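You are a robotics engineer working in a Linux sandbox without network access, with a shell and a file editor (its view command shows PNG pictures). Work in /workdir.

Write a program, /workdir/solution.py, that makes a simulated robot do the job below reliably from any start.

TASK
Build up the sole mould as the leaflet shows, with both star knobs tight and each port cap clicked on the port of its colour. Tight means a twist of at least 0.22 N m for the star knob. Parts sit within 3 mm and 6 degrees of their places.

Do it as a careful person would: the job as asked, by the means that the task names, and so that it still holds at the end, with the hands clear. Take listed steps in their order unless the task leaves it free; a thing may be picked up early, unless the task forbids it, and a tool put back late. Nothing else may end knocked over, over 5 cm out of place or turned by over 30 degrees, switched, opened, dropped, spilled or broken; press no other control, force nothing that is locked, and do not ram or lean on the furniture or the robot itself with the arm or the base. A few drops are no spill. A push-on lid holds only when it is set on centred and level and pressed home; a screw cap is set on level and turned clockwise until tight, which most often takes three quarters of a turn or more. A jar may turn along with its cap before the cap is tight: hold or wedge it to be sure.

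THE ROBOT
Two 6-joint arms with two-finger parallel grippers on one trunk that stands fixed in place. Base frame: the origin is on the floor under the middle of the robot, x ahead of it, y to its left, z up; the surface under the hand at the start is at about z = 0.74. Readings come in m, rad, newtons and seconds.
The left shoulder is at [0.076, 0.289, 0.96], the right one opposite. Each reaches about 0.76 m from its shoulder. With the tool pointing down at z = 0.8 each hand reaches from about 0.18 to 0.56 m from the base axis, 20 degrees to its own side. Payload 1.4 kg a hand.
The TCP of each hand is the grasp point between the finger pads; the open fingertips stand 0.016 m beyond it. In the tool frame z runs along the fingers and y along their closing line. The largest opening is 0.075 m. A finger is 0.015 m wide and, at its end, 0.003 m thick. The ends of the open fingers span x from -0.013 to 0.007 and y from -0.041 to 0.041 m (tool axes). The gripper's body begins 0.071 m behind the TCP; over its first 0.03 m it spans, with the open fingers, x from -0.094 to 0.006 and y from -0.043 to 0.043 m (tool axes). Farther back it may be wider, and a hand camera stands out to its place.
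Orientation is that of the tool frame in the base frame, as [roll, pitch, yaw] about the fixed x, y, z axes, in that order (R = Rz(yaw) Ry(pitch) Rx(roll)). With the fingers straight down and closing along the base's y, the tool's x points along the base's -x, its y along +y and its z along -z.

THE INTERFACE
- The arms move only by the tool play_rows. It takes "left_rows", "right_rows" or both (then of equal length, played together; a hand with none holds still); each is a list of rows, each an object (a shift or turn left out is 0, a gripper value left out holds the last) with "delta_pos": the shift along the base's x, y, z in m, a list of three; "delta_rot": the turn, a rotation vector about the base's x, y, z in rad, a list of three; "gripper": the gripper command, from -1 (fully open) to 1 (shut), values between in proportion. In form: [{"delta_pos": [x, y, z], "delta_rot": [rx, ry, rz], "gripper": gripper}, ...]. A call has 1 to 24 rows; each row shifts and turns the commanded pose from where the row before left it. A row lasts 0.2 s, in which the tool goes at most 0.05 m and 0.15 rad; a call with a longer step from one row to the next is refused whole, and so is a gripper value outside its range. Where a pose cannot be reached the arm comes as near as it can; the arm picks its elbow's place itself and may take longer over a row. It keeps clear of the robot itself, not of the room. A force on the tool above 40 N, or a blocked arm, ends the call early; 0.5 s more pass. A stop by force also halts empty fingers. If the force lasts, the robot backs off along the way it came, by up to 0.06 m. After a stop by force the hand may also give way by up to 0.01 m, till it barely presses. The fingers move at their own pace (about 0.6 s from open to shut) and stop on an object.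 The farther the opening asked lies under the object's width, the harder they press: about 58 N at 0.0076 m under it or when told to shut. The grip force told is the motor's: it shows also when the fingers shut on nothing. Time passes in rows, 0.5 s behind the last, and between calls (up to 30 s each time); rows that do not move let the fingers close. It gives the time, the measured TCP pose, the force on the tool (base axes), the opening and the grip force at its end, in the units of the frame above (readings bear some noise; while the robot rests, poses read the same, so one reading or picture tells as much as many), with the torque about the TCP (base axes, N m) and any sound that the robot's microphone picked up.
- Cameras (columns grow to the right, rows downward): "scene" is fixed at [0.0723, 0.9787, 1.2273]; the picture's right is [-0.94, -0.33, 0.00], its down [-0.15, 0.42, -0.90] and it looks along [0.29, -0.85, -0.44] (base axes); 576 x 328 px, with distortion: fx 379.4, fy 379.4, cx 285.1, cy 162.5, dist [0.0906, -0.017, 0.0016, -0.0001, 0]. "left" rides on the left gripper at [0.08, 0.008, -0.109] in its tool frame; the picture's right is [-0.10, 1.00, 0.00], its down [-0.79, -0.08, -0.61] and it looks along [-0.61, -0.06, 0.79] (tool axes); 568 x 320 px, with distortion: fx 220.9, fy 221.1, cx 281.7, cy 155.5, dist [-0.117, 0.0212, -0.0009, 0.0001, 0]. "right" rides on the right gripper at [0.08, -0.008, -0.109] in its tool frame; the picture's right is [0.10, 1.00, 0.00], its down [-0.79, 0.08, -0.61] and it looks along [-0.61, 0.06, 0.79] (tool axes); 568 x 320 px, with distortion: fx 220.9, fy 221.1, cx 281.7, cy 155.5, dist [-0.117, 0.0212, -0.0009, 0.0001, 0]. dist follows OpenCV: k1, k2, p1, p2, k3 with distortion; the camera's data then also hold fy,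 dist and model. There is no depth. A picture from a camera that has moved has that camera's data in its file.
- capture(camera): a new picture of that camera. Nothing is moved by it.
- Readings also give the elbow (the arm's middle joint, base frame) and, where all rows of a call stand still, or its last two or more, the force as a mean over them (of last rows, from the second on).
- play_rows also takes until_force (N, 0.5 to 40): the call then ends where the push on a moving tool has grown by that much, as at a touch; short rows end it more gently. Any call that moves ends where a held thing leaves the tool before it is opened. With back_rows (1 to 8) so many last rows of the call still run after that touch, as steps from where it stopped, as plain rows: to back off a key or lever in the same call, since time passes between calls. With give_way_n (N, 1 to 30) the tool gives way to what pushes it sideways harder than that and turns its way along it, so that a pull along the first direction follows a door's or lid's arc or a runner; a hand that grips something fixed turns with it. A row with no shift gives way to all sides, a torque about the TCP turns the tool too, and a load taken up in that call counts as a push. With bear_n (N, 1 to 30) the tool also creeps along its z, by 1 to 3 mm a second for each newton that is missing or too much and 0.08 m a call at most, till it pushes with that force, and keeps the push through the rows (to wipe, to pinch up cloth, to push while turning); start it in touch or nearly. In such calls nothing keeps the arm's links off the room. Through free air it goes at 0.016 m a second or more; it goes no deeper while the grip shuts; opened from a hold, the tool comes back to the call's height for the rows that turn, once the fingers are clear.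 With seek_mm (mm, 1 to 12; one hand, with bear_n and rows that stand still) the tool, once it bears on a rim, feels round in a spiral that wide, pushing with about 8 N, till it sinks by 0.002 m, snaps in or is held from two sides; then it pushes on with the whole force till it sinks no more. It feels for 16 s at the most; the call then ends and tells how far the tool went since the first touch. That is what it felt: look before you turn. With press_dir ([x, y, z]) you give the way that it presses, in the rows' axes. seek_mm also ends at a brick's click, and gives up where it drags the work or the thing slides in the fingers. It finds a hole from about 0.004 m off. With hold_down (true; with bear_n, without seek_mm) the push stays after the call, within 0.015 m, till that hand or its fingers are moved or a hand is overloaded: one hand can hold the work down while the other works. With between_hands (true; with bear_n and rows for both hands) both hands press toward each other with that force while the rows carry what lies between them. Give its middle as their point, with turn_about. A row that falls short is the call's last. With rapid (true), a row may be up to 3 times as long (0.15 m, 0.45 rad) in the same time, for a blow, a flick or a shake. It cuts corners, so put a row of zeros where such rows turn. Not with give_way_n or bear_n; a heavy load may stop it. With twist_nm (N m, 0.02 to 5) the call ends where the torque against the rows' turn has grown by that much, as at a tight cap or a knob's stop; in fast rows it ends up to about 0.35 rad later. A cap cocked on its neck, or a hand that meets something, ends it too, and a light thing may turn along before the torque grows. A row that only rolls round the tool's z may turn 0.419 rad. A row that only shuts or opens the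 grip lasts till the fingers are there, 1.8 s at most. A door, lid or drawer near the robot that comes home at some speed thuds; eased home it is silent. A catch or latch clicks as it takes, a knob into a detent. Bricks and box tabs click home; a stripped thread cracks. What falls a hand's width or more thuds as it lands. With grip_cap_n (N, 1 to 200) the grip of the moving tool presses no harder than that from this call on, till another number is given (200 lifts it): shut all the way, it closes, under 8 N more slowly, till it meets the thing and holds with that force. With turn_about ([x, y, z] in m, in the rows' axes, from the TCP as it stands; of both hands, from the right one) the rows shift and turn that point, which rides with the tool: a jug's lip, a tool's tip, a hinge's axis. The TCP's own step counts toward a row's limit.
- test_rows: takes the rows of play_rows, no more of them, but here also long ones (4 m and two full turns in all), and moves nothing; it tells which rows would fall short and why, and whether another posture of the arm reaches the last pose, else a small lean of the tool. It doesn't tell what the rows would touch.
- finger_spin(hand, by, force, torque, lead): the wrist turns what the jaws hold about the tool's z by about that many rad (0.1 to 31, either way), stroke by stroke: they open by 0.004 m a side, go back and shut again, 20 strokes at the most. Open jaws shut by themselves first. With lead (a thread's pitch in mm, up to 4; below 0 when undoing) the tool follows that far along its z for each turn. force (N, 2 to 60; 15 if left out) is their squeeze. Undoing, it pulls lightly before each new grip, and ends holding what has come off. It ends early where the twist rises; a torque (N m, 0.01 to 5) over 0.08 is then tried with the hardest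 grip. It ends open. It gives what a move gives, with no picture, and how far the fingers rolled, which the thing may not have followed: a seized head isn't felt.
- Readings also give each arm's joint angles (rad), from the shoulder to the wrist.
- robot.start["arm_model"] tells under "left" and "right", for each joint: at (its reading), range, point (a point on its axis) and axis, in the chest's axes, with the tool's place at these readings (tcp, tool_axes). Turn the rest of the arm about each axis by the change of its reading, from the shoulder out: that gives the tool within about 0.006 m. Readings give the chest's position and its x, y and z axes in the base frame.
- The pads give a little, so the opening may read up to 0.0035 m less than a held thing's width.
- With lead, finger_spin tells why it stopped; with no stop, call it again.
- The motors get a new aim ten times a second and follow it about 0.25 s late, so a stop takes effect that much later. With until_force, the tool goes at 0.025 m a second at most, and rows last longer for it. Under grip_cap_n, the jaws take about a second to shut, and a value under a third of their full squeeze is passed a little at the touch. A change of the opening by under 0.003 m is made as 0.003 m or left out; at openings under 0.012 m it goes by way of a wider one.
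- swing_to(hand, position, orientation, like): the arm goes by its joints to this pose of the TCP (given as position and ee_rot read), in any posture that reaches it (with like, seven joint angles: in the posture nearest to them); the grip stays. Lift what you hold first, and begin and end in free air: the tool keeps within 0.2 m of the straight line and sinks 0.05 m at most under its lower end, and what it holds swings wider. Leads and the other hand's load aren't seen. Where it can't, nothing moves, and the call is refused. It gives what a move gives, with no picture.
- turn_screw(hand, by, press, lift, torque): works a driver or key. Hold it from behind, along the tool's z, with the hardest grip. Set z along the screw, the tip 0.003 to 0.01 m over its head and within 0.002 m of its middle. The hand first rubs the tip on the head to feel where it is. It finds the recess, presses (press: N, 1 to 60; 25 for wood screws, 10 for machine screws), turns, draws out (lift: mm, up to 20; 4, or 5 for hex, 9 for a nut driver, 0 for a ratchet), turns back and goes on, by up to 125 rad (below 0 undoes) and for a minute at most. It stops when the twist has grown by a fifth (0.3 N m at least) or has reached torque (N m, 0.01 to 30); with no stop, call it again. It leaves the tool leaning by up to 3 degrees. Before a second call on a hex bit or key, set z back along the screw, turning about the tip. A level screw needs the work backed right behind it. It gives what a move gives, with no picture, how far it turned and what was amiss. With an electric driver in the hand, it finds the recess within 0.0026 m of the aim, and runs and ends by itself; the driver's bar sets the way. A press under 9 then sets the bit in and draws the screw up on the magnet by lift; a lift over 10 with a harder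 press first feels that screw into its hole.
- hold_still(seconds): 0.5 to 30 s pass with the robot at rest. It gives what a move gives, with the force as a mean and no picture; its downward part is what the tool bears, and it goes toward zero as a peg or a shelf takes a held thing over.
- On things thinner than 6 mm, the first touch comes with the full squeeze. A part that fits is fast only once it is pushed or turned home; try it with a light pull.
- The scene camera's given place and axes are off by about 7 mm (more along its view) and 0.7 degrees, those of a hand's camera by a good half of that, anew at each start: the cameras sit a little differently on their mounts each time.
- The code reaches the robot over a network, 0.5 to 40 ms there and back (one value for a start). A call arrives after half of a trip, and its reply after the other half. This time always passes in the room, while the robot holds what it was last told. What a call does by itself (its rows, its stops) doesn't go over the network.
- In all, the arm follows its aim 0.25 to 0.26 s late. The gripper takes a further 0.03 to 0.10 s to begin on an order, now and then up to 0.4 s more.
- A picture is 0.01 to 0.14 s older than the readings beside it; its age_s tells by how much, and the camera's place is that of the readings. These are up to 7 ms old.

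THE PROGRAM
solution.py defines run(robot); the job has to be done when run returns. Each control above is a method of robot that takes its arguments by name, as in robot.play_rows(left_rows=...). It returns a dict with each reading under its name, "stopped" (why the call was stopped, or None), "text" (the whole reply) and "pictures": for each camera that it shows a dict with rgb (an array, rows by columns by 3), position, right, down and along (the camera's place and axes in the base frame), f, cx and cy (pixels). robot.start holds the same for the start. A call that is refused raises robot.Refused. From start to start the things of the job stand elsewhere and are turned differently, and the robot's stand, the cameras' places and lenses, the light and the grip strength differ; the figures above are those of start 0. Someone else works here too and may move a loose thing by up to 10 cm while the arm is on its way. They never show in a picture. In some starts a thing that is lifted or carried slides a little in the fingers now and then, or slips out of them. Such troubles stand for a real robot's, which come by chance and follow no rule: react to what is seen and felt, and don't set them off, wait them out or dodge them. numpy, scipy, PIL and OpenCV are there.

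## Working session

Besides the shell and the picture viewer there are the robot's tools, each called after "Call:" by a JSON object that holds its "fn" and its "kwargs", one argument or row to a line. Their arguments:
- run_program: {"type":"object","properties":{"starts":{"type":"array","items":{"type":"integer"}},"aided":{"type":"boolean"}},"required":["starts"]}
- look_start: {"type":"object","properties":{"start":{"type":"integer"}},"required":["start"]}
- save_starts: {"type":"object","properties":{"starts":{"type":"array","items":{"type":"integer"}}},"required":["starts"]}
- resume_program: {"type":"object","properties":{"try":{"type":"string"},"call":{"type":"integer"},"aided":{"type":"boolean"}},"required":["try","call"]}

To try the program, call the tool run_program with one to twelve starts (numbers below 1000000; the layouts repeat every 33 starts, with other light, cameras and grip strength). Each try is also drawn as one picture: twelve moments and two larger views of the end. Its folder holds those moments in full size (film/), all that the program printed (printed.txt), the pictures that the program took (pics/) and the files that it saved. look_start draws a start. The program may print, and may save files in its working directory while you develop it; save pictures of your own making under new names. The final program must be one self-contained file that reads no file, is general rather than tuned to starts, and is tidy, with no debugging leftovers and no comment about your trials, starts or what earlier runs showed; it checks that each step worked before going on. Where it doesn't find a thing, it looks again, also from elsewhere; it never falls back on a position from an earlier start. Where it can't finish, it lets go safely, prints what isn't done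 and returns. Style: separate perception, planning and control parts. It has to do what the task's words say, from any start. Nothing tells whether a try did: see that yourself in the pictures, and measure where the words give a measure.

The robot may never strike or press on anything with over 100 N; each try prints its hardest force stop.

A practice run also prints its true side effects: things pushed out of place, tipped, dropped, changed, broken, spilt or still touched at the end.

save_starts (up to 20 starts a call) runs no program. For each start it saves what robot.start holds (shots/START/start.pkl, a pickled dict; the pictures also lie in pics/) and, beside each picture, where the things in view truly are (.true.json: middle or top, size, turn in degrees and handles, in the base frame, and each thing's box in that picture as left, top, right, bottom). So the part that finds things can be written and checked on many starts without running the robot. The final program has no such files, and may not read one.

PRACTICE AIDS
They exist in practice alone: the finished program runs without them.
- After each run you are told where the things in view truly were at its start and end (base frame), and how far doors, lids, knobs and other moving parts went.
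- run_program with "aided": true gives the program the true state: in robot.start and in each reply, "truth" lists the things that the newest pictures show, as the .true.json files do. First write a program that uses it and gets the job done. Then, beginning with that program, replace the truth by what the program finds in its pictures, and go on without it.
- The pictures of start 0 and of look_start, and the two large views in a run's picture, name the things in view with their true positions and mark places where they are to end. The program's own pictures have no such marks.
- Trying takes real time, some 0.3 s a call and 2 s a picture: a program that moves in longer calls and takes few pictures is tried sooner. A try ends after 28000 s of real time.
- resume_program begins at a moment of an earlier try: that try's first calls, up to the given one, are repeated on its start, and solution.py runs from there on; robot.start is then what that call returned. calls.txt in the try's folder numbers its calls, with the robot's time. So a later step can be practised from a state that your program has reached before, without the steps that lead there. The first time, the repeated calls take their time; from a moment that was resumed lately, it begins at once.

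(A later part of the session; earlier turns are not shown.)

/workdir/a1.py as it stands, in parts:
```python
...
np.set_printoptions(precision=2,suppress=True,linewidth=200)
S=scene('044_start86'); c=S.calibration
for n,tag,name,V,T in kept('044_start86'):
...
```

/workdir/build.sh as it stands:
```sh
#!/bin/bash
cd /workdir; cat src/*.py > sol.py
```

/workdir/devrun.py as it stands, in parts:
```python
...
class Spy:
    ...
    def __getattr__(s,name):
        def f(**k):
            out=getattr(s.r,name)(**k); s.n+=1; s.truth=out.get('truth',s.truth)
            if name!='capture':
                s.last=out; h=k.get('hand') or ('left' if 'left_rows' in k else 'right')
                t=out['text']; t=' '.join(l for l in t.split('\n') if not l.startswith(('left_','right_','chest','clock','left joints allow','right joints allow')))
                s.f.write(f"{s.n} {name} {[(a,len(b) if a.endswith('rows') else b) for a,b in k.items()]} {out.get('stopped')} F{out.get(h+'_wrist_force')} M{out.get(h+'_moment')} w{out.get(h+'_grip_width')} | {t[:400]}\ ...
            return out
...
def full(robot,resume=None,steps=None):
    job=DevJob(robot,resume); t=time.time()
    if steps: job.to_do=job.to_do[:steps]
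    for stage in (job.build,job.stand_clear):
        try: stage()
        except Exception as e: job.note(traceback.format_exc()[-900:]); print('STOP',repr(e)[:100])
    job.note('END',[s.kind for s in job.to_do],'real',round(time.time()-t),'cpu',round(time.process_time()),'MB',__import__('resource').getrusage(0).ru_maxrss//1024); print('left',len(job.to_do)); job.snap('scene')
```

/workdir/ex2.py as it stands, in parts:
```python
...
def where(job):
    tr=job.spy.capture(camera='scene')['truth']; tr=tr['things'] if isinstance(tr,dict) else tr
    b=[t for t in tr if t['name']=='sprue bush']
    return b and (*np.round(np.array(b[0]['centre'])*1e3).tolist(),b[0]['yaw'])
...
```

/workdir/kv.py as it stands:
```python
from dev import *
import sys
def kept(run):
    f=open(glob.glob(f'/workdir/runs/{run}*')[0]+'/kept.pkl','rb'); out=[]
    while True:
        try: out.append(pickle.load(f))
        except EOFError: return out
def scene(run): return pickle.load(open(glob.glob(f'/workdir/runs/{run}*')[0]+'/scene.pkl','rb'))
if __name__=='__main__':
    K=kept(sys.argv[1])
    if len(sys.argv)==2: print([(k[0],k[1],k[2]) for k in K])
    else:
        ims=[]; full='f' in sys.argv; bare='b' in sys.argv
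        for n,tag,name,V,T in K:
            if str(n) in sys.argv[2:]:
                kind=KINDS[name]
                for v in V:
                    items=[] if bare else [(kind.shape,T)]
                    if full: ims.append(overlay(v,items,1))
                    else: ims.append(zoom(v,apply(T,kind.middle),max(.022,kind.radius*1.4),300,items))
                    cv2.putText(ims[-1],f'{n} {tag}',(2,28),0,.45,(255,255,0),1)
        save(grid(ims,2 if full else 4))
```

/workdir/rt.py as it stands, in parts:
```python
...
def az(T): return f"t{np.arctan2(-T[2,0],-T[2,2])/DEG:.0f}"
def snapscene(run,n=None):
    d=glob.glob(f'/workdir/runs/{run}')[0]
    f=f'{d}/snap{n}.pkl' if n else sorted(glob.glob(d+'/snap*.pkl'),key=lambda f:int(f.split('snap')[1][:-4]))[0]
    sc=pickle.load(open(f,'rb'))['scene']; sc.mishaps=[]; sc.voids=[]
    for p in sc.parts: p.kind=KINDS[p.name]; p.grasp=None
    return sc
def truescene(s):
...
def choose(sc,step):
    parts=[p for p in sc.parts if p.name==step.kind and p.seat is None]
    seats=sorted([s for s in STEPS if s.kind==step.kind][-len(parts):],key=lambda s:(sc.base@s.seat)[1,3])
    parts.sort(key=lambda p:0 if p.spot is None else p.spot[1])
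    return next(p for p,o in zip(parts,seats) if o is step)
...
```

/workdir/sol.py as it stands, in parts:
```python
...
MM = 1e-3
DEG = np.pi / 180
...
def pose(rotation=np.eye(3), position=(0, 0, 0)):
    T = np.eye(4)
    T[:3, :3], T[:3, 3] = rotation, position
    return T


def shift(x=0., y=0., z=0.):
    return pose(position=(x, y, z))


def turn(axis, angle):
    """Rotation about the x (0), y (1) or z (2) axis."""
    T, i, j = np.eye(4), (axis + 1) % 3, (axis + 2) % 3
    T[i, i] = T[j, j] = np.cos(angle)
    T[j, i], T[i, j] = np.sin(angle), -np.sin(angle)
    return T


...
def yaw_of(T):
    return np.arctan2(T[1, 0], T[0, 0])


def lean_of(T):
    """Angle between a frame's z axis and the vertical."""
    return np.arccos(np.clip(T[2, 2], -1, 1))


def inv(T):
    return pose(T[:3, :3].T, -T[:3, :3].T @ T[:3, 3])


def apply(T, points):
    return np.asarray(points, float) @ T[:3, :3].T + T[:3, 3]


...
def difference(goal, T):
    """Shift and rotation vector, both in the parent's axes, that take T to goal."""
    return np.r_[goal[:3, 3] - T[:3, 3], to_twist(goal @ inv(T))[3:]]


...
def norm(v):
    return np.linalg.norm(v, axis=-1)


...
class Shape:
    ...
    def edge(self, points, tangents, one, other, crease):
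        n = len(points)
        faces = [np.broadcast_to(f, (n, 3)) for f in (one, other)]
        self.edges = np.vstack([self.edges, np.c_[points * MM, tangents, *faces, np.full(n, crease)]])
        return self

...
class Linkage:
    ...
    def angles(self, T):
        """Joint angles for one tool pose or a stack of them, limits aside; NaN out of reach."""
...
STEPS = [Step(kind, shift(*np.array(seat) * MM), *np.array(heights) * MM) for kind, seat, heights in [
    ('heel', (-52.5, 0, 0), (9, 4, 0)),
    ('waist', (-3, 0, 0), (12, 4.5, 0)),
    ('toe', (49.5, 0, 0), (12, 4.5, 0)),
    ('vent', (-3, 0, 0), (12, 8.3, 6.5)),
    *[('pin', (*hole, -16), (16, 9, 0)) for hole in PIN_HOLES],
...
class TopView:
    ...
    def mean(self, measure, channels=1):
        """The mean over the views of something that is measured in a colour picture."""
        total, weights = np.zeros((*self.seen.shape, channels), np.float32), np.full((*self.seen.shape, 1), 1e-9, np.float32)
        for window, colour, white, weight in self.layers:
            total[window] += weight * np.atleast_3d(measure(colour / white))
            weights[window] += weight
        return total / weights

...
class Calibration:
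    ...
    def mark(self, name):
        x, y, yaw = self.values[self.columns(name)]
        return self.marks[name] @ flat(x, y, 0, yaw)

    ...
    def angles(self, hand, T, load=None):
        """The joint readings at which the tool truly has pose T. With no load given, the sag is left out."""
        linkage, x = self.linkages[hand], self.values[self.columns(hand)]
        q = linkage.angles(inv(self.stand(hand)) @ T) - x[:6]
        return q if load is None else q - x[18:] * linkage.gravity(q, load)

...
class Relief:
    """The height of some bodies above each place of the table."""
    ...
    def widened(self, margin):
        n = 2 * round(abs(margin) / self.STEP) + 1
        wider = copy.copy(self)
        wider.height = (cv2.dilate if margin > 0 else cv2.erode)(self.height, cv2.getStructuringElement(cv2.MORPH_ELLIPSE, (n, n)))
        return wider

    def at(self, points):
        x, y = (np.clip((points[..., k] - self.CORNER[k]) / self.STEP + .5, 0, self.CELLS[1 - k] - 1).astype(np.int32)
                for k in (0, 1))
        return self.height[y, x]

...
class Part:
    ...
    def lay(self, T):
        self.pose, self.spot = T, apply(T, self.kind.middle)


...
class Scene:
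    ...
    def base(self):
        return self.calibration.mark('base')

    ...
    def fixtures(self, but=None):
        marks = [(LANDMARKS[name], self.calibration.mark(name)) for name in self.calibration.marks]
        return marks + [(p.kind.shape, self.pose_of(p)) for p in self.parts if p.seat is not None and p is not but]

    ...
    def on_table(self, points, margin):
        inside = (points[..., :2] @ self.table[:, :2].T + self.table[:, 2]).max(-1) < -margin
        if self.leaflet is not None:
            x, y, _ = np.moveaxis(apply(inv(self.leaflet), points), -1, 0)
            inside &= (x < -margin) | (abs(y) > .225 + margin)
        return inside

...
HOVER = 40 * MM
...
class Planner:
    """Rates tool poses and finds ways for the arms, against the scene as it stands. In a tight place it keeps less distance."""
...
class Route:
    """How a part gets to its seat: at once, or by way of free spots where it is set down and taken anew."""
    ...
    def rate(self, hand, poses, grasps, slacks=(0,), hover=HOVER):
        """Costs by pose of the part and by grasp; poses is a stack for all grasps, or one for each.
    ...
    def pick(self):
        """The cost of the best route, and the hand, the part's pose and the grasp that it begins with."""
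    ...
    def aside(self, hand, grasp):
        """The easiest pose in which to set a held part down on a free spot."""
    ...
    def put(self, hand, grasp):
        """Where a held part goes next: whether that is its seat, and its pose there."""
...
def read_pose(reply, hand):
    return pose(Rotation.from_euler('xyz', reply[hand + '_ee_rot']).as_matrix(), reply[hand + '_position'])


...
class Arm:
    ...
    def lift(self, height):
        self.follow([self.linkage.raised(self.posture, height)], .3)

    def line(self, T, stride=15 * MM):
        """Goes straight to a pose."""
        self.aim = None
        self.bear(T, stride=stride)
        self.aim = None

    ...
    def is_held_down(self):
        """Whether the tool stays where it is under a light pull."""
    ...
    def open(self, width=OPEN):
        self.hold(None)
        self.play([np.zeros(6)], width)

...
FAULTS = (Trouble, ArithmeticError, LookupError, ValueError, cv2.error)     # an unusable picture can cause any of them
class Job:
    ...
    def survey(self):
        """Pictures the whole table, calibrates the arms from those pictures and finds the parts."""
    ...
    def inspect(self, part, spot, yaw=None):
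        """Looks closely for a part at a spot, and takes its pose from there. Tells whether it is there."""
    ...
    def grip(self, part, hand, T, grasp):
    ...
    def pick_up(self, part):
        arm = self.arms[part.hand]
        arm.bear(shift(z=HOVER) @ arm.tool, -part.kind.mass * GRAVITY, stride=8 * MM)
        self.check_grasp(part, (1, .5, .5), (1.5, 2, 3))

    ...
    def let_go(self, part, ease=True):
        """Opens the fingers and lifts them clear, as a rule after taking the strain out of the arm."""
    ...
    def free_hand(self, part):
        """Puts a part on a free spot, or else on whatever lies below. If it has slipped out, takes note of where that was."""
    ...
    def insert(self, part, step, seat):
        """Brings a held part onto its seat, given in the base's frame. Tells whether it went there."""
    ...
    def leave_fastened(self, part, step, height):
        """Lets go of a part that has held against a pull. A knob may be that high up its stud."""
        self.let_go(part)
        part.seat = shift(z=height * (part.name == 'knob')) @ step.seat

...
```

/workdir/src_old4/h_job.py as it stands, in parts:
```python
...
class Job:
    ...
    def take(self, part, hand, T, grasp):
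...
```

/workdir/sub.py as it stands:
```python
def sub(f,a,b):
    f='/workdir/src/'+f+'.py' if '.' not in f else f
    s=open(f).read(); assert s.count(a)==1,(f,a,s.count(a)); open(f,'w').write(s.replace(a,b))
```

```bash
cd /workdir && sed -n 399,426p runs/044_start86/log.txt | cut -c1-170; cat > a6.py <<'E'
from rt import *
np.set_printoptions(precision=2,suppress=True)
sc=snapscene('044_start86',947); st=STEPS[15]; p=choose(sc,st)
K=kept('044_start86')
for n,tag,name,V,T in K:
    if 947<n<1010 and V: print(n,tag,V[0].hand,V[0].reading)
    if 947<n<1010 and tag=='inspect': p.lay(T)
r=Route(Planner(sc,p),p,st); c,h,T,g=r.pick(); print(c,h,az(T@g.tool)); seat,P=r.put(h,g); print(seat)
for a in (0,-35,-70): print(sc.calibration.angles(h,P@turn(2,a*DEG)@g.tool), az(P@g.tool))
print(sc.base[:3,3],yaw_of(sc.base)/DEG)
E
python a6.py; grep -E "^(99[0-9]|100[0-9]) " runs/044_start86/texts.txt | cut -c1-330
```

```text
[947] STEP 15 knob t 1180.6
[955]   inspect knob ['0.69', '0.70'] paint 0.90 ends 0.0 lean 0 [-1.2 -0.9  0.1]
[955] knob right tight False cost 2.1 tilt 22 touch [0. 0. 3.]
[958]   before 0.77 paint 0.92 [-0.2 -0.4 -0.1  0.   0.   0.3]
[963]   at grasp [-0.8  0.8  1.1  0.2 -0.   0.3]
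[964]   width 0.0321 0.035
[968]   in hand 1  0.79 p0.79 e0.0 [-1.1  0.  -0.4 -1.9 -0.5 -0.4] base [-0.3  0.1  0.5]
[968]       true-est (tool axes) [-1.6  0.1  1.1] tilt 2 est 1.6
[972]   in hand 1  0.72 p0.87 e0.0 [ 0.1  0.1 -0.2  0.   0.   0. ] base [ 0.2 -0.1 -0.2]
[972]       true-est (tool axes) [-0.9 -0.6  1. ] tilt 0 est 0.5
[976]   in hand 1  0.79 p0.86 e0.0 [ 0.1  0.  -0.2 -0.   0.  -0.1] base [ 0.2  0.4 -0.1]
[976]       true-est (tool axes) [-1.8 -2.3  1.1] tilt 0 est 0.3
[980]   over seat [-2.2 -0.9  1.7 -0.4  0.2 -0.1]
[981]     lower 0 N [-0.2 -2.2  9.1  0.  -0.  -0.3] -0.2
[982]     lower 2 N [-0.7 -2.3  8.3  0.   0.  -0.3] -1.6
[983]     lower 4 N [-0.9 -2.3  8.1  0.  -0.1 -0.2] -3.9
[986]     pull 13.918304307321328 -4.663708297653045 [5.5, 8.1, 0.5]
[987]   fitted False 8.1
[996]   in hand 2  0.71 p0.86 e0.0 [ 0.3 -0.1 -0.1  0.5 -2.2 -1.6] base [ 1.  -0.2 -0.4]
[996]       true-est (tool axes) [-2.1 -1.2  1.2] tilt 5 est 3.0
[1000]   over seat [-2.2 -0.8  1.3 -0.2  0.3  0.1]
[1001]     lower 0 N [-1.7 -1.3  8.5 -0.4  0.5 -0. ] -6.6
[1002]     lower 2 N [-2.2 -1.2  8.2 -0.3  0.3 -0.3] -5.9
[1003]     lower 4 N [-2.2 -1.7  7.7 -0.5  0.4 -0.3] -10.6
[1006]     pull nan nan [-1.9, -3.3, -3.2]
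[1007]   fitted False 7.7
[1012]   in hand 1  0.77 p0.87 e0.0 [ 0.  -0.1  0.3  0.1  0.2  0.1] base [ 1.1 -0.4 -0.2]
[1012]       true-est (tool axes) [-2.1 -0.5  2. ] tilt 0 est 0.5
955 inspect right [0.21 0.89 1.19 0.94 0.14 0.81]
958 before right [0.33 0.88 1.24 0.64 0.03 0.11]
968 hand right [0.32 0.89 1.27 0.61 0.02 0.11]
972 hand right [ 0.87  0.94  0.93  0.92 -0.2  -0.49]
976 hand right [ 0.88  0.94  1.    0.86 -0.19 -0.48]
996 hand right [ 0.88  0.95  1.    0.85 -0.19 -0.48]
2.0972693463928 right t22
True
[ 0.87  0.99  0.99  0.86 -0.23 -0.51] t23
[0.9  0.93 1.1  0.73 0.   0.09] t23
[0.93 0.98 1.   0.85 0.23 0.7 ] t23
[0.5  0.14 0.76] -165.4042038014168
990 play_rows [('right_rows', 1)] None F[-1.1, -0.4, -0.3] M[0.0, 0.01, -0.05] w0.0319 | 
991 play_rows [('right_rows', 1)] None F[-0.5, -0.6, -0.3] M[0.0, -0.02, 0.0] w0.0319 | 
993 play_rows [('right_rows', 2)] None F[1.0, 0.6, -1.7] M[-0.01, -0.03, -0.03] w0.0319 | 
994 play_rows [('right_rows', 1)] None F[0.1, -0.5, -1.2] M[-0.02, -0.03, -0.03] w0.0319 | 
996 play_rows [('right_rows', 3)] None F[1.1, 1.0, 1.1] M[-0.05, -0.01, -0.02] w0.0319 | 
997 play_rows [('right_rows', 1)] None F[2.5, 2.4, -0.6] M[-0.23, 0.16, -0.03] w0.0319 | 
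998 play_rows [('right_rows', 1)] None F[-3.6, -4.2, -2.3] M[0.18, -0.18, 0.04] w0.0319 | 
999 play_rows [('right_rows', 1)] None F[-3.4, -4.0, -2.0] M[0.11, -0.04, 0.01] w0.0319 | 
1000 play_rows [('right_rows', 1)] None F[3.8, 5.0, -0.2] M[0.02, 0.08, 0.07] w0.0319 | 
1001 play_rows [('right_rows', 3)] None F[-4.3, -5.3, 0.7] M[0.22, -0.1, 0.07] w0.0319 | 
1002 play_rows [('right_rows', 4)] None F[0.9, 0.2, 4.4] M[0.07, 0.04, 0.04] w0.0319 | 
1003 play_rows [('right_rows', 5)] None F[-2.5, -3.3, 5.1] M[0.07, 0.02, 0.0] w0.0319 | 
1004 play_rows [('right_rows', 9)] None F[-6.8, -10.0, 1.1] M[1.09, 0.02, 0.06] w0.0319 | 
1005 play_rows [('right_rows', 6)] None F[-2.6, -6.0, -1.3] M[1.06, 0.07, 0.01] w0.0321 | 
1006 play_rows [('right_rows', 6)] None F[-1.9, -3.3, -3.2] M[0.98, 0.02, -0.03] w0.0321 | right hand out of reach, approached as far as the arm can: row 4 (row 4: the arm can't take that pose from this posture; short by 0.004 m and 0.0 rad)
1007 play_rows [('right_rows', 5)] None F[-4.0, -6.8, 0.0] M[1.27, -0.07, -0.02] w0.0321 | 
1008 play_rows [('right_rows', 24)] None F[0.1, 1.5, 0.1] M[-0.2, 0.21, -0.09] w0.0319 | 
1009 play_rows [('right_rows', 1)] None F[0.4, 1.5, 0.4] M[-0.27, 0.17, -0.07] w0.0319 | 
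```

```bash
cd /workdir && grep -n "def let_go" -A 16 src/h_job.py; sed -n 426,434p runs/044_start86/log.txt | cut -c1-170;  sed -n 435,445p runs/044_start86/log.txt | cut -c1-170; grep -E "^(101[0-9]|102[0-9]) " runs/044_start86/texts.txt | cut -c1-260
```

```text
277:    def let_go(self, part, ease=True):
278-        """Opens the fingers and lifts them clear, as a rule after taking the strain out of the arm."""
279-        arm = self.arms[part.hand]
280-        if ease:
281-            arm.bear(arm.tool, part.kind.mass * GRAVITY)
282-        part.lay(self.held_pose(part))
283-        part.hand = None
284-        arm.open(min(part.grasp.opening, part.grasp.width + 14 * MM))
285-        arm.line(shift(z=HOVER) @ arm.tool, 10 * MM)
286-
287-    def set_down(self, part, T):
288-        arm, kind = self.arms[part.hand], part.kind
289-        self.travel(part.hand, shift(z=25 * MM) @ T @ part.grasp.tool)
290-        self.check_grasp(part)
291-        arm.line(shift(z=7 * MM) @ T @ part.grasp.tool)
292-        arm.lower(T @ part.grasp.tool, apply(T, kind.middle), lambda height: 0)
293-        self.let_go(part)
[1012]       true-est (tool axes) [-2.1 -0.5  2. ] tilt 0 est 0.5
[1016]   over seat [-0.9  0.5  1.2 -0.   0.1 -0. ]
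[1017]     lower 0 N [-0.9  0.6  8.7  0.1  0.1 -0. ] -4.6
[1018]     lower 2 N [-1.1  0.1  8.4  0.9  0.2  0.1] 1.0
[1019]     lower 4 N [-1.6 -0.3  7.5  0.8  0.5  0.2] -2.8
[1022]     pull 1.4744269236335317 -56.01363332161039 [-2.7, -5.8, -6.7]
[1023]   fitted True 7.5
[1025] out of reach for the right arm.
[1025] index -2147483648 is out of bounds for axis 0 with size 900. FAULT ^^^^^^^^^^^^^^^^^^^^^^
  File "/workdir/sol.py", line 1625, in room
    return self.safe.clearance(tools, points).min()
           ~~~~~~~~~~~~~~~~~~~^^^^^^^^^^^^^^^
  File "/workdir/sol.py", line 1047, in clearance
    least.append((placed[..., 2] - self.at(placed)).min(1))
                                   ~~~~~~~^^^^^^^^
  File "/workdir/sol.py", line 1039, in at
    return self.height[y, x]
           ~~~~~~~~~~~^^^^^^
IndexError: index -2147483648 is out of bounds for axis 0 with size 900

1010 play_rows [('right_rows', 2)] None F[-4.6, -3.3, -2.5] M[0.14, -0.31, -0.04] w0.0319 | 
1011 play_rows [('right_rows', 1)] None F[-3.1, -2.2, -2.8] M[0.11, -0.26, -0.05] w0.0319 | 
1013 play_rows [('right_rows', 1)] None F[-3.5, -3.2, -3.2] M[0.07, -0.23, -0.06] w0.0319 | 
1014 play_rows [('right_rows', 1)] None F[-6.8, -5.2, -2.5] M[-0.01, -0.16, -0.01] w0.0319 | 
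1015 play_rows [('right_rows', 1)] None F[-4.8, -2.5, -2.6] M[-0.14, -0.24, -0.01] w0.0319 | 
1016 play_rows [('right_rows', 1)] None F[0.2, 3.1, -2.3] M[-0.26, 0.01, 0.0] w0.0319 | 
1017 play_rows [('right_rows', 3)] None F[5.9, 7.0, 2.3] M[-0.31, 0.04, 0.05] w0.0319 | 
1018 play_rows [('right_rows', 4)] None F[1.9, 3.1, 1.4] M[-0.3, 0.28, 0.02] w0.0319 | 
1019 play_rows [('right_rows', 5)] None F[-2.4, -1.1, 1.9] M[-0.06, -0.15, 0.02] w0.0319 | 
1020 play_rows [('right_rows', 9)] None F[-8.6, -10.5, -0.5] M[0.87, 0.07, 0.06] w0.0318 | 
1021 play_rows [('right_rows', 6)] None F[-6.4, -9.6, -3.6] M[1.0, 0.0, 0.05] w0.0319 | 
1022 play_rows [('right_rows', 6)] None F[-2.7, -5.8, -6.7] M[1.04, 0.03, -0.01] w0.0321 | 
1023 play_rows [('right_rows', 6)] None F[5.9, 6.9, -0.8] M[-0.02, 0.3, -0.02] w0.0321 | 
1024 play_rows [('right_rows', 1)] None F[-3.3, -5.6, -2.7] M[1.15, 0.0, 0.01] w0.0321 | 
1025 play_rows [('right_rows', 1)] None F[3.4, 2.8, -1.8] M[-0.03, 0.07, 0.01] w0.0491 | 
1026 play_rows [('right_rows', 1)] None F[1.7, 1.1, 0.0] M[0.05, 0.05, -0.02] w0.0591 | 
1027 play_rows [('right_rows', 15)] None F[4.2, -2.4, 1.5] M[0.0, 0.08, -0.07] w0.0591 | 
```

```bash
cd /workdir && cat > ed8.py <<'E'
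from sub import sub
sub('b_robot','''    def angles(self, T):
        """Joint angles for one tool pose or a stack of them, limits aside; NaN out of reach."""''','''    def angles(self, T, stretch=0.):
        """Joint angles for one tool pose or a stack of them, limits aside; NaN beyond reach, which may be stretched a little."""''')
sub('b_robot','''        bend = np.arccos(np.where(abs(c) <= 1, c, np.nan))
        q1 = np.arctan2(out, up) - np.arctan2(norm(fore) * np.sin(bend), upper + norm(fore) * c)''','''        bend = np.arccos(np.where(abs(c) <= 1 + stretch, np.clip(c, -1, 1), np.nan))
        q1 = np.arctan2(out, up) - np.arctan2(norm(fore) * np.sin(bend), upper + norm(fore) * np.cos(bend))''')
sub('g_control','''        return self.linkage.angles(read_pose(self.reply, self.hand))''','''        return self.linkage.angles(read_pose(self.reply, self.hand), stretch=1.)''')
sub('f_planning','return np.mean(costs, 0) + (slant','return np.max(costs, 0) + (slant')
sub('h_job','''        arm.open(min(part.grasp.opening, part.grasp.width + 14 * MM))
        arm.line(shift(z=HOVER) @ arm.tool, 10 * MM)
''','''        arm.open(min(part.grasp.opening, part.grasp.width + 14 * MM))
        arm.withdraw(HOVER)
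''')
sub('h_job','''        arm.line(shift(z=HOVER) @ arm.tool, 10 * MM)
        return tight''','''        arm.withdraw(HOVER)
        return tight''')
sub('h_job','''        self.let_go(part)
        part.seat = shift(z=height * (part.name == 'knob')) @ step.seat
''','''        self.let_go(part)
        part.seat = shift(z=height * (part.name == 'knob')) @ step.seat
''')
sub('g_control','''    def settle(self''','''    def withdraw(self, height):
        """Goes straight up, or as nearly so as the arm's reach allows."""
        try:
            self.line(shift(z=height) @ self.tool, 10 * MM)
        except Trouble:
            self.lift(height)

    def settle(self''')
E
python ed8.py && ./build.sh && python - <<'E'
import re
s=open('/workdir/devrun.py').read()
s=s.replace("""w{out.get(h+'_grip_width')} |""","""w{out.get(h+'_grip_width')} q{out.get(h+'_joint angles')} |""")
open('/workdir/devrun.py','w').write(s)
E
cat > solution.py <<'E'
import sys; sys.path.insert(0,'/workdir')
from devrun import *
def run(robot):
    full(robot,('044_start86',902),2)
E
cat stub.py
```

```text
import sys; sys.path.insert(0,'/workdir')
from devrun import *
def run(robot): full(robot)
```

Call:
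{"fn": "resume_program", "kwargs": {
  "try": "runs/044_start86",
  "call": 902,
  "aided": true
}}

```text
start 86: the program ran to its end; ended at 1702 s after 390 calls; force stops 0; side effects: none; picture: runs/053_start86/film.png
truly, at the start (base frame, m): mould base middle [0.5, 0.147, 0.775], turned -165.0 degrees; outer side ring middle [0.362, 0.509, 0.76], turned -73.0 degrees; inner side ring middle [0.473, 0.457, 0.76], turned -93.0 degrees; core plate middle [0.58, 0.452, 0.774], turned -93.0 degrees; heel insert middle [0.367, -0.016, 0.753], turned 137.0 degrees; waist insert middle [0.412, -0.15, 0.754], turned -90.0 degrees; toe insert middle [0.431, -0.246, 0.754], turned 152.0 degrees; vent plug middle [0.431, -0.051, 0.755], turned 29.0 degrees; guide pin middle [0.615, -0.05, 0.777], turned -90.0 degrees; guide pin middle [0.615, -0.092, 0.777], turned -90.0 degrees; guide pin middle [0.615, -0.134, 0.777], turned -90.0 degrees; guide pin middle [0.615, -0.176, 0.777], turned -90.0 degrees; sprue bush middle [0.55, -0.25, 0.759], turned 20.0 degrees; clamp collar middle [0.501, -0.11, 0.752], turned 74.0 degrees; clamp collar middle [0.353, -0.163, 0.752], turned 53.0 degrees; star knob middle [0.532, -0.029, 0.76], turned -60.0 degrees
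truly, at the end (base frame, m): mould base middle [0.5, 0.147, 0.775], turned -165.0 degrees; outer side ring middle [0.493, 0.174, 0.774], turned -165.0 degrees; inner side ring middle [0.508, 0.12, 0.774], turned -165.0 degrees; core plate middle [0.5, 0.147, 0.801], turned -165.0 degrees; guide pin middle [0.566, 0.209, 0.775], turned -131.0 degrees; guide pin middle [0.412, 0.167, 0.775], turned -64.0 degrees; guide pin middle [0.434, 0.086, 0.775], turned -108.0 degrees; sprue bush middle [0.452, 0.134, 0.797], turned 96.0 degrees; clamp collar middle [0.61, 0.176, 0.798], turned 115.0 degrees; clamp collar middle [0.391, 0.117, 0.798], turned -145.0 degrees; star knob middle [0.609, 0.176, 0.815], turned 68.0 degrees; star knob middle [0.391, 0.118, 0.814], turned -60.0 degrees; red port cap middle [0.497, -0.229, 0.757], turned 123.0 degrees; blue port cap middle [0.57, -0.199, 0.757], turned 74.0 degrees; mould plate board middle [0.5, 0.456, 0.75], turned -93.0 degrees; mould parts board middle [0.5, -0.15, 0.751], turned -90.0 degrees
left 0
```

```bash
cd /workdir; grep -v "lower\|true-est\|stroke" runs/053_start86/log.txt | cut -c1-150 | head -60; grep "right_rows', 9)\|left_rows', 9)" -B2 -A2 runs/053_start86/texts.txt | cut -c1-220 | head -30
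```

```text
[902] snap
[902] STEP 14 knob t None
[909]   inspect knob ['0.80', '0.75'] paint 0.98 ends 0.0 lean 0 [-1.4  0.8 -0.3]
[909] knob left tight False cost 3.1 tilt 30 touch [0. 0. 3.]
[914]   before 0.70 paint 0.93 [-0.4 -0.2 -0.1  0.   0.   0.3]
[917]   at grasp [ 0.6  0.1  0.3 -0.1 -0.   0.1]
[918]   width 0.0328 0.035
[922]   in hand 1  0.73 p0.52 e0.0 [ 0.  -0.1 -0.4 -0.3 -0.5  0.9] base [ 0.5 -0.   0.1]
[925]   in hand 1  0.79 p0.97 e0.0 [ 0.1  0.  -0.3  0.   0.1 -0.3] base [-0.2  0.4  0.3]
[928]   in hand 1  0.79 p0.98 e0.0 [ 0.1  0.  -0.2  0.  -0.  -0.5] base [-0.3  0.5 -0.1]
[932]   over seat [ 0.5  0.1  0.2 -0.1 -0.  -0.1]
[938]     pull 1.5246597529051664 3.75201981093037 [1.1, -0.7, -4.2]
[939]   fitted True 6.3
[943]   TRUE knob [-112.8    0.2   60. ] z [47. 72.] tilt 0 yaw 74.0
[943] snap
[943] STEP 15 knob t 1177.7
[952]   inspect knob ['0.72', '0.72'] paint 0.89 ends 0.0 lean 1 [-1.2 -0.7 -0. ]
[952] knob right tight False cost 2.4 tilt 22 touch [0. 0. 3.]
[955]   before 0.73 paint 0.88 [-0.  -0.3 -0.1  0.  -0.   0.4]
[960]   at grasp [ 0.1  1.   2.1 -0.1  0.1  0. ]
[961]   width 0.0321 0.035
[964]   in hand 1  0.78 p0.82 e0.0 [-1.   0.1 -0.4  0.5 -0.6 -0.5] base [0.1 0.1 0.4]
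[967]   in hand 1  0.80 p0.92 e0.0 [ 0.2  0.1 -0.2 -0.1 -0.1  0.4] base [-0.4  0.  -0. ]
[970]   in hand 1  0.76 p0.81 e0.0 [ 0.1  0.1 -0.1  0.   0.   0. ] base [-0.2  0.6 -0.2]
[974]   over seat [-0.6 -0.7  0.2 -0.2  0.1  0. ]
[980]     pull 0.49614538382614093 2.5431807220394615 [-1.6, -2.5, -5.2]
[981]   fitted True 7.2
[985]   TRUE knob [-112.8    0.2   60. ] z [47. 72.] tilt 0 yaw 74.0
[985]   TRUE knob [112.8  -0.2  60. ] z [47. 72.] tilt 0 yaw 76.0
[1141] knob True 1.1
[1248] knob True 0.6
[1259] knob True 1.0
[1272] knob True 0.6
[1284] knob True 1.0
[1284] snap
[1284] STEP 11 sprue t 1693.8
[1289]   on seat 2 0.89 paint 0.95 ends 0.0 height -0.4
[1290]   TRUE sprue [49.7  0.1 35. ] z [24. 46.] tilt 0 yaw 261.0
[1292] END [] real 1196 cpu 11 MB 136
920 play_rows [('left_rows', 1)] None F[1.3, -1.0, -0.7] M[0.01, 0.01, 0.0] w0.0328 q[0.644, 0.969, 0.0, 1.138, 0.45, 1.662, 0.175] | 
921 play_rows [('left_rows', 1)] None F[1.8, -0.5, -0.6] M[-0.02, 0.0, -0.03] w0.0328 q[0.644, 0.969, 0.0, 1.138, 0.45, 1.662, 0.175] | 
923 play_rows [('left_rows', 9)] None F[-6.6, 1.3, -1.4] M[-0.02, -0.03, -0.11] w0.0328 q[0.269, 0.88, 0.0, 1.089, 0.637, 1.801, 0.442] | 
924 play_rows [('left_rows', 1)] None F[-0.1, 0.5, -0.9] M[-0.02, 0.01, 0.02] w0.0328 q[0.269, 0.88, 0.0, 1.089, 0.637, 1.799, 0.442] | 
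926 play_rows [('left_rows', 3)] None F[-0.7, 0.5, 0.1] M[-0.03, 0.04, -0.02] w0.0328 q[0.267, 0.883, 0.0, 1.11, 0.597, 1.799, 0.445] | 
--
934 play_rows [('left_rows', 5)] None F[-2.3, 1.0, 2.6] M[0.0, -0.12, -0.05] w0.0328 q[0.264, 0.902, 0.0, 1.147, 0.55, 1.796, 0.429] | 
935 play_rows [('left_rows', 6)] None F[6.2, -1.8, 5.2] M[0.03, 0.04, -0.04] w0.0328 q[0.264, 0.902, 0.0, 1.15, 0.546, 1.794, 0.426] | 
936 play_rows [('left_rows', 9)] None F[-8.6, 0.2, 0.9] M[-0.31, -0.12, 0.11] w0.0328 q[0.161, 0.96, 0.0, 1.031, 0.679, 1.183, -0.747] | 
937 play_rows [('left_rows', 7)] None F[2.5, -0.6, -0.6] M[0.04, 0.16, -0.05] w0.0328 q[0.159, 0.956, 0.0, 1.031, 0.679, 1.182, -0.75] | 
938 play_rows [('left_rows', 7)] None F[1.1, -0.7, -4.2] M[0.0, 0.19, -0.02] w0.0328 q[0.159, 0.956, 0.0, 1.028, 0.686, 1.182, -0.757] | 
--
976 play_rows [('right_rows', 4)] None F[-5.4, -7.2, 1.3] M[0.29, -0.25, 0.0] w0.0321 q[0.869, 0.988, 0.0, 0.958, 0.892, 1.34, -0.51] | 
977 play_rows [('right_rows', 5)] None F[-0.9, -1.5, 6.0] M[0.01, -0.03, 0.0] w0.0321 q[0.867, 0.986, 0.0, 0.965, 0.887, 1.339, -0.51] | 
978 play_rows [('right_rows', 9)] None F[0.9, -1.2, 1.6] M[0.14, -0.02, 0.1] w0.0321 q[0.929, 0.969, 0.0, 0.995, 0.857, 1.794, 0.689] | 
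979 play_rows [('right_rows', 6)] None F[2.2, 4.0, 0.0] M[-0.04, 0.22, 0.04] w0.0321 q[0.929, 0.963, 0.0, 1.002, 0.852, 1.796, 0.691] | 
980 play_rows [('right_rows', 6)] None F[-1.6, -2.5, -5.2] M[0.09, 0.06, 0.04] w0.0321 q[0.929, 0.972, 0.0, 0.984, 0.867, 1.798, 0.696] | 
```

```bash
cd /workdir && cat > a7.py <<'E'
from rt import *
np.set_printoptions(precision=0,suppress=True)
for s in range(33):
    try: sc=truescene(s)
    except Exception as e: print(s,'fail',e); continue
    B=sc.calibration.mark('parts board')
    for p in sc.parts:
        if p.pose is not None and not p.kind.symmetry and 45*DEG<lean_of(p.pose)<135*DEG and p.name!='pin':
            m=apply(inv(B),p.spot)*1e3; d=min(150-abs(m[0]),130-abs(m[1]))
            if d<14: print(s,p.name,(p.spot*1e3),'inside by',round(d,1))
E
python a7.py; python - <<'E'
import sys; sys.path.insert(0,'/workdir')
from rt import *
for run in sorted(glob.glob('/workdir/runs/044_*')+glob.glob('/workdir/runs/036_*')+glob.glob('/workdir/runs/0[23]*_start24')):
    run=run.split('/')[-1]
    try: sc=snapscene(run)
    except Exception as e: continue
    B=sc.calibration.mark('parts board')
    for p in sc.parts:
        if p.pose is not None and not p.kind.symmetry and 45*DEG<lean_of(p.pose)<135*DEG and p.name!='pin':
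            m=apply(inv(B),p.spot)*1e3; d=min(150-abs(m[0]),130-abs(m[1]))
            if d<14: print(run,p.name,(p.spot*1e3).round(),'inside by',round(d,1),'table',round(-(p.spot[:2]@sc.table[:,:2].T+sc.table[:,2]).max()*1e3))
E
```

```text
15 sprue [ 622. -251.  747.] inside by -22.0
17 sprue [ 673. -241.  750.] inside by -23.0
032_start24 red cap [296. -41. 757.] inside by 3.6 table 56
036_start36 blue cap [ 616. -146.  749.] inside by -25.1 table 159
036_start40 red cap [ 252. -178.  757.] inside by 6.5 table 57
036_start41 red cap [ 636. -175.  749.] inside by -31.8 table 139
036_start42 blue cap [634. -55. 750.] inside by -35.1 table 141
036_start43 blue cap [ 543. -182.  757.] inside by 2.3 table 232
036_start45 sprue [ 615. -108.  752.] inside by -12.6 table 160
044_start81 sprue [ 632. -250.  752.] inside by -29.1 table 143
044_start83 sprue [ 666. -251.  752.] inside by -31.0 table 109
044_start88 blue cap [ 620. -222.  749.] inside by -20.5 table 155
044_start89 red cap [ 595. -203.  749.] inside by -37.4 table 180
044_start90 red cap [296. -41. 757.] inside by 3.3 table 56
044_start91 red cap [ 351. -240.  757.] inside by 10.4 table 64
```

```bash
cd /workdir && cat > ed8.py <<'E'
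from sub import sub
sub('h_job','''    def carry(self, part, step):
        """Takes a part one stage on its way: onto its seat, or to a spot where it can be taken better."""
        for tight''','''    def take(self, part, step):
        """Grips a part as the best route to its seat requires. Gives that route."""
        for tight''')
sub('h_job','''        self.grip(part, hand, T, grasp)
        offset = difference(T, self.scene.base @ step.seat)[:3]
        if step.fastened and norm(offset[:2]) < 5 * MM and offset[2] < step.entry + 4 * MM and self.arms[hand].is_held_down():
            return self.leave_fastened(part, step, np.clip(offset[2], 0, step.entry))
        self.pick_up(part)
        at_seat, T = route.put(hand, part.grasp)
''','''        self.grip(part, hand, T, grasp)
        return route

    def secure(self, part, step):
        """Moves a part that could roll off the table to a safer spot."""
        with contextlib.suppress(*FAULTS):
            if self.inspect(part, part.spot) and self.scene.is_precarious(part):
                self.take(part, step)
                self.pick_up(part)
        if part.hand:
            self.free_hand(part)

    def carry(self, part, step):
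        """Takes a part one stage on its way: onto its seat, or to a spot where it can be taken better."""
        route, offset = self.take(part, step), difference(part.pose, self.scene.base @ step.seat)[:3]
        on_seat = norm(offset[:2]) < 5 * MM and offset[2] < step.entry + 4 * MM
        if step.fastened and on_seat and self.arms[part.hand].is_held_down():
            return self.leave_fastened(part, step, np.clip(offset[2], 0, step.entry))
        self.pick_up(part)
        at_seat, T = route.put(part.hand, part.grasp)
''')
sub('h_job','''        self.survey()
        while self.to_do:''','''        self.survey()
        for part, step in zip(self.scene.parts, STEPS):
            if self.scene.is_precarious(part):
                self.secure(part, step)
        while self.to_do:''')
sub('e_scene','''    def find_table(self, views):''','''    def is_precarious(self, part):
        """Whether a round part lies on its side at the brink of a board, and near the table's edge."""
        if not part.loose or part.kind.symmetry or abs(part.pose[2, 2]) > .5 or self.on_table(part.spot, .1):
            return False
        ground = Relief(self.fixtures())
        return ground.widened(-8 * MM).at(part.spot) < ground.at(part.spot) - 4 * MM

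    def find_table(self, views):''')
sub('f_planning','''        for more, detour in itertools.product(np.arange(0, .15, .02), (False, True)):
''','''        options = itertools.product(np.arange(0, .15, .02), (False, True))      # a detour leads over the table's near edge
        for more, detour in sorted(options, key=lambda option: option[0] + .07 * option[1]):
''')
sub('f_planning','''                cost = self.rate(hand, shift(*spot) @ options, grasps, slacks) + 3 * askew
''','''                exposed = not self.planner.scene.on_table(spot, .07)
                cost = self.rate(hand, shift(*spot) @ options, grasps, slacks) + 3 * askew + .8 * exposed
''')
E
python ed8.py && ./build.sh && python - <<'E'
import sys; sys.path.insert(0,'/workdir')
from rt import *
for run in sorted(glob.glob('/workdir/runs/044_*')+glob.glob('/workdir/runs/036_*')+glob.glob('/workdir/runs/032_*')):
    run=run.split('/')[-1]
    try: sc=snapscene(run)
    except Exception as e: continue
    print(run, (sc.table[:,2]*1e3).round()[np.argmin(sc.table[:,0])], [p.name for p in sc.parts if sc.is_precarious(p)], end='; ')
E
timeout 500 python rt.py 044_start90 044_start91 036_start40 v 2>&1 | cut -c1-190 | grep -i "cap\|044\|036\|knob"
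```

```text
032_start0 185.0 ['red cap']; 032_start1 300.0 []; 032_start15 228.0 []; 032_start17 280.0 []; 032_start21 240.0 []; 032_start22 240.0 []; 032_start24 240.0 ['red cap']; 032_start27 240.0 []; 032_start28 245.0 []; 032_start29 140.0 ['blue cap']; 032_start30 290.0 []; 032_start6 290.0 []; 036_start36 235.0 []; 036_start37 150.0 []; 036_start38 240.0 []; 036_start40 195.0 []; 036_start41 250.0 []; 036_start42 245.0 []; 036_start43 195.0 []; 036_start44 190.0 []; 036_start45 250.0 []; 036_start46 195.0 []; 036_start47 185.0 []; 036_start68 195.0 []; 044_start81 245.0 []; 044_start82 140.0 []; 044_start83 280.0 []; 044_start84 190.0 []; 044_start85 250.0 []; 044_start86 295.0 []; 044_start87 240.0 []; 044_start88 240.0 []; 044_start89 205.0 []; 044_start90 240.0 ['red cap']; 044_start91 285.0 []; 044_start92 240.0 []; 
```

```bash
cd /workdir; cat > a8.py <<'E'
from rt import *
for run in ('044_start90','032_start0','032_start29'):
    sc=snapscene(run)
    for p,st in zip(sc.parts,STEPS):
        if sc.is_precarious(p):
            t=time.time()
            B=sc.calibration.mark('parts board'); m=apply(inv(B),p.spot)*1e3; d=min(150-abs(m[0]),130-abs(m[1]))
            r=Route(Planner(sc,p),p,st); c,h,T,g=r.pick(); p.hand=h
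            P=Route(Planner(sc,p),p).aside(h,g); p.hand=None
            print(run,p.name,(p.spot*1e3).round(),round(d,1),round(c,1),h,az(T@g.tool),g.width,'->',(P[:3,3]*1e3).round(),round(lean_of(P)/DEG),az(P@g.tool),round(time.time()-t,1))
E
timeout 300 python a8.py; timeout 100 python rt.py 044_start91 2>&1 | tail -5 | cut -c1-200
```

```text
044_start90 red cap [296. -41. 757.] 3.3 7.5 right t30 0.0177 -> [411. -65. 751.] 18 t-42 1.9
032_start0 red cap [ 254. -163.  757.] 6.0 7.1 right t-30 0.0177 -> [349. -55. 751.] 18 t42 1.7
032_start29 blue cap [ 204. -243.  757.] 2.7 11.2 right t-15 0.0232 -> [342. -50. 757.] 90 t0 6.9
                                                                                ~~~~~~^^^^^^^^^^^^^^^^^^^^
  File "/workdir/rt.py", line 50, in routes
    h,tools=Planner(sc,p).stroke(p.kind,sc.base@p.seat)
    ^^^^^^^
ValueError: too many values to unpack (expected 2)
```

```bash
cd /workdir && sed -i 's/h,tools=Planner(sc,p).stroke(p.kind,sc.base@p.seat)/h,_,span=Planner(sc,p).stroke(p.kind,sc.base@p.seat); tools=range(int(span\/.135))/' rt.py && cp stub.py solution.py && rm -rf src_old8 && cp -r src src_old8 && python release.py | tail -3
```

```text
unused def run
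2624 lines; >120: 83 >130: 23 max 150
```

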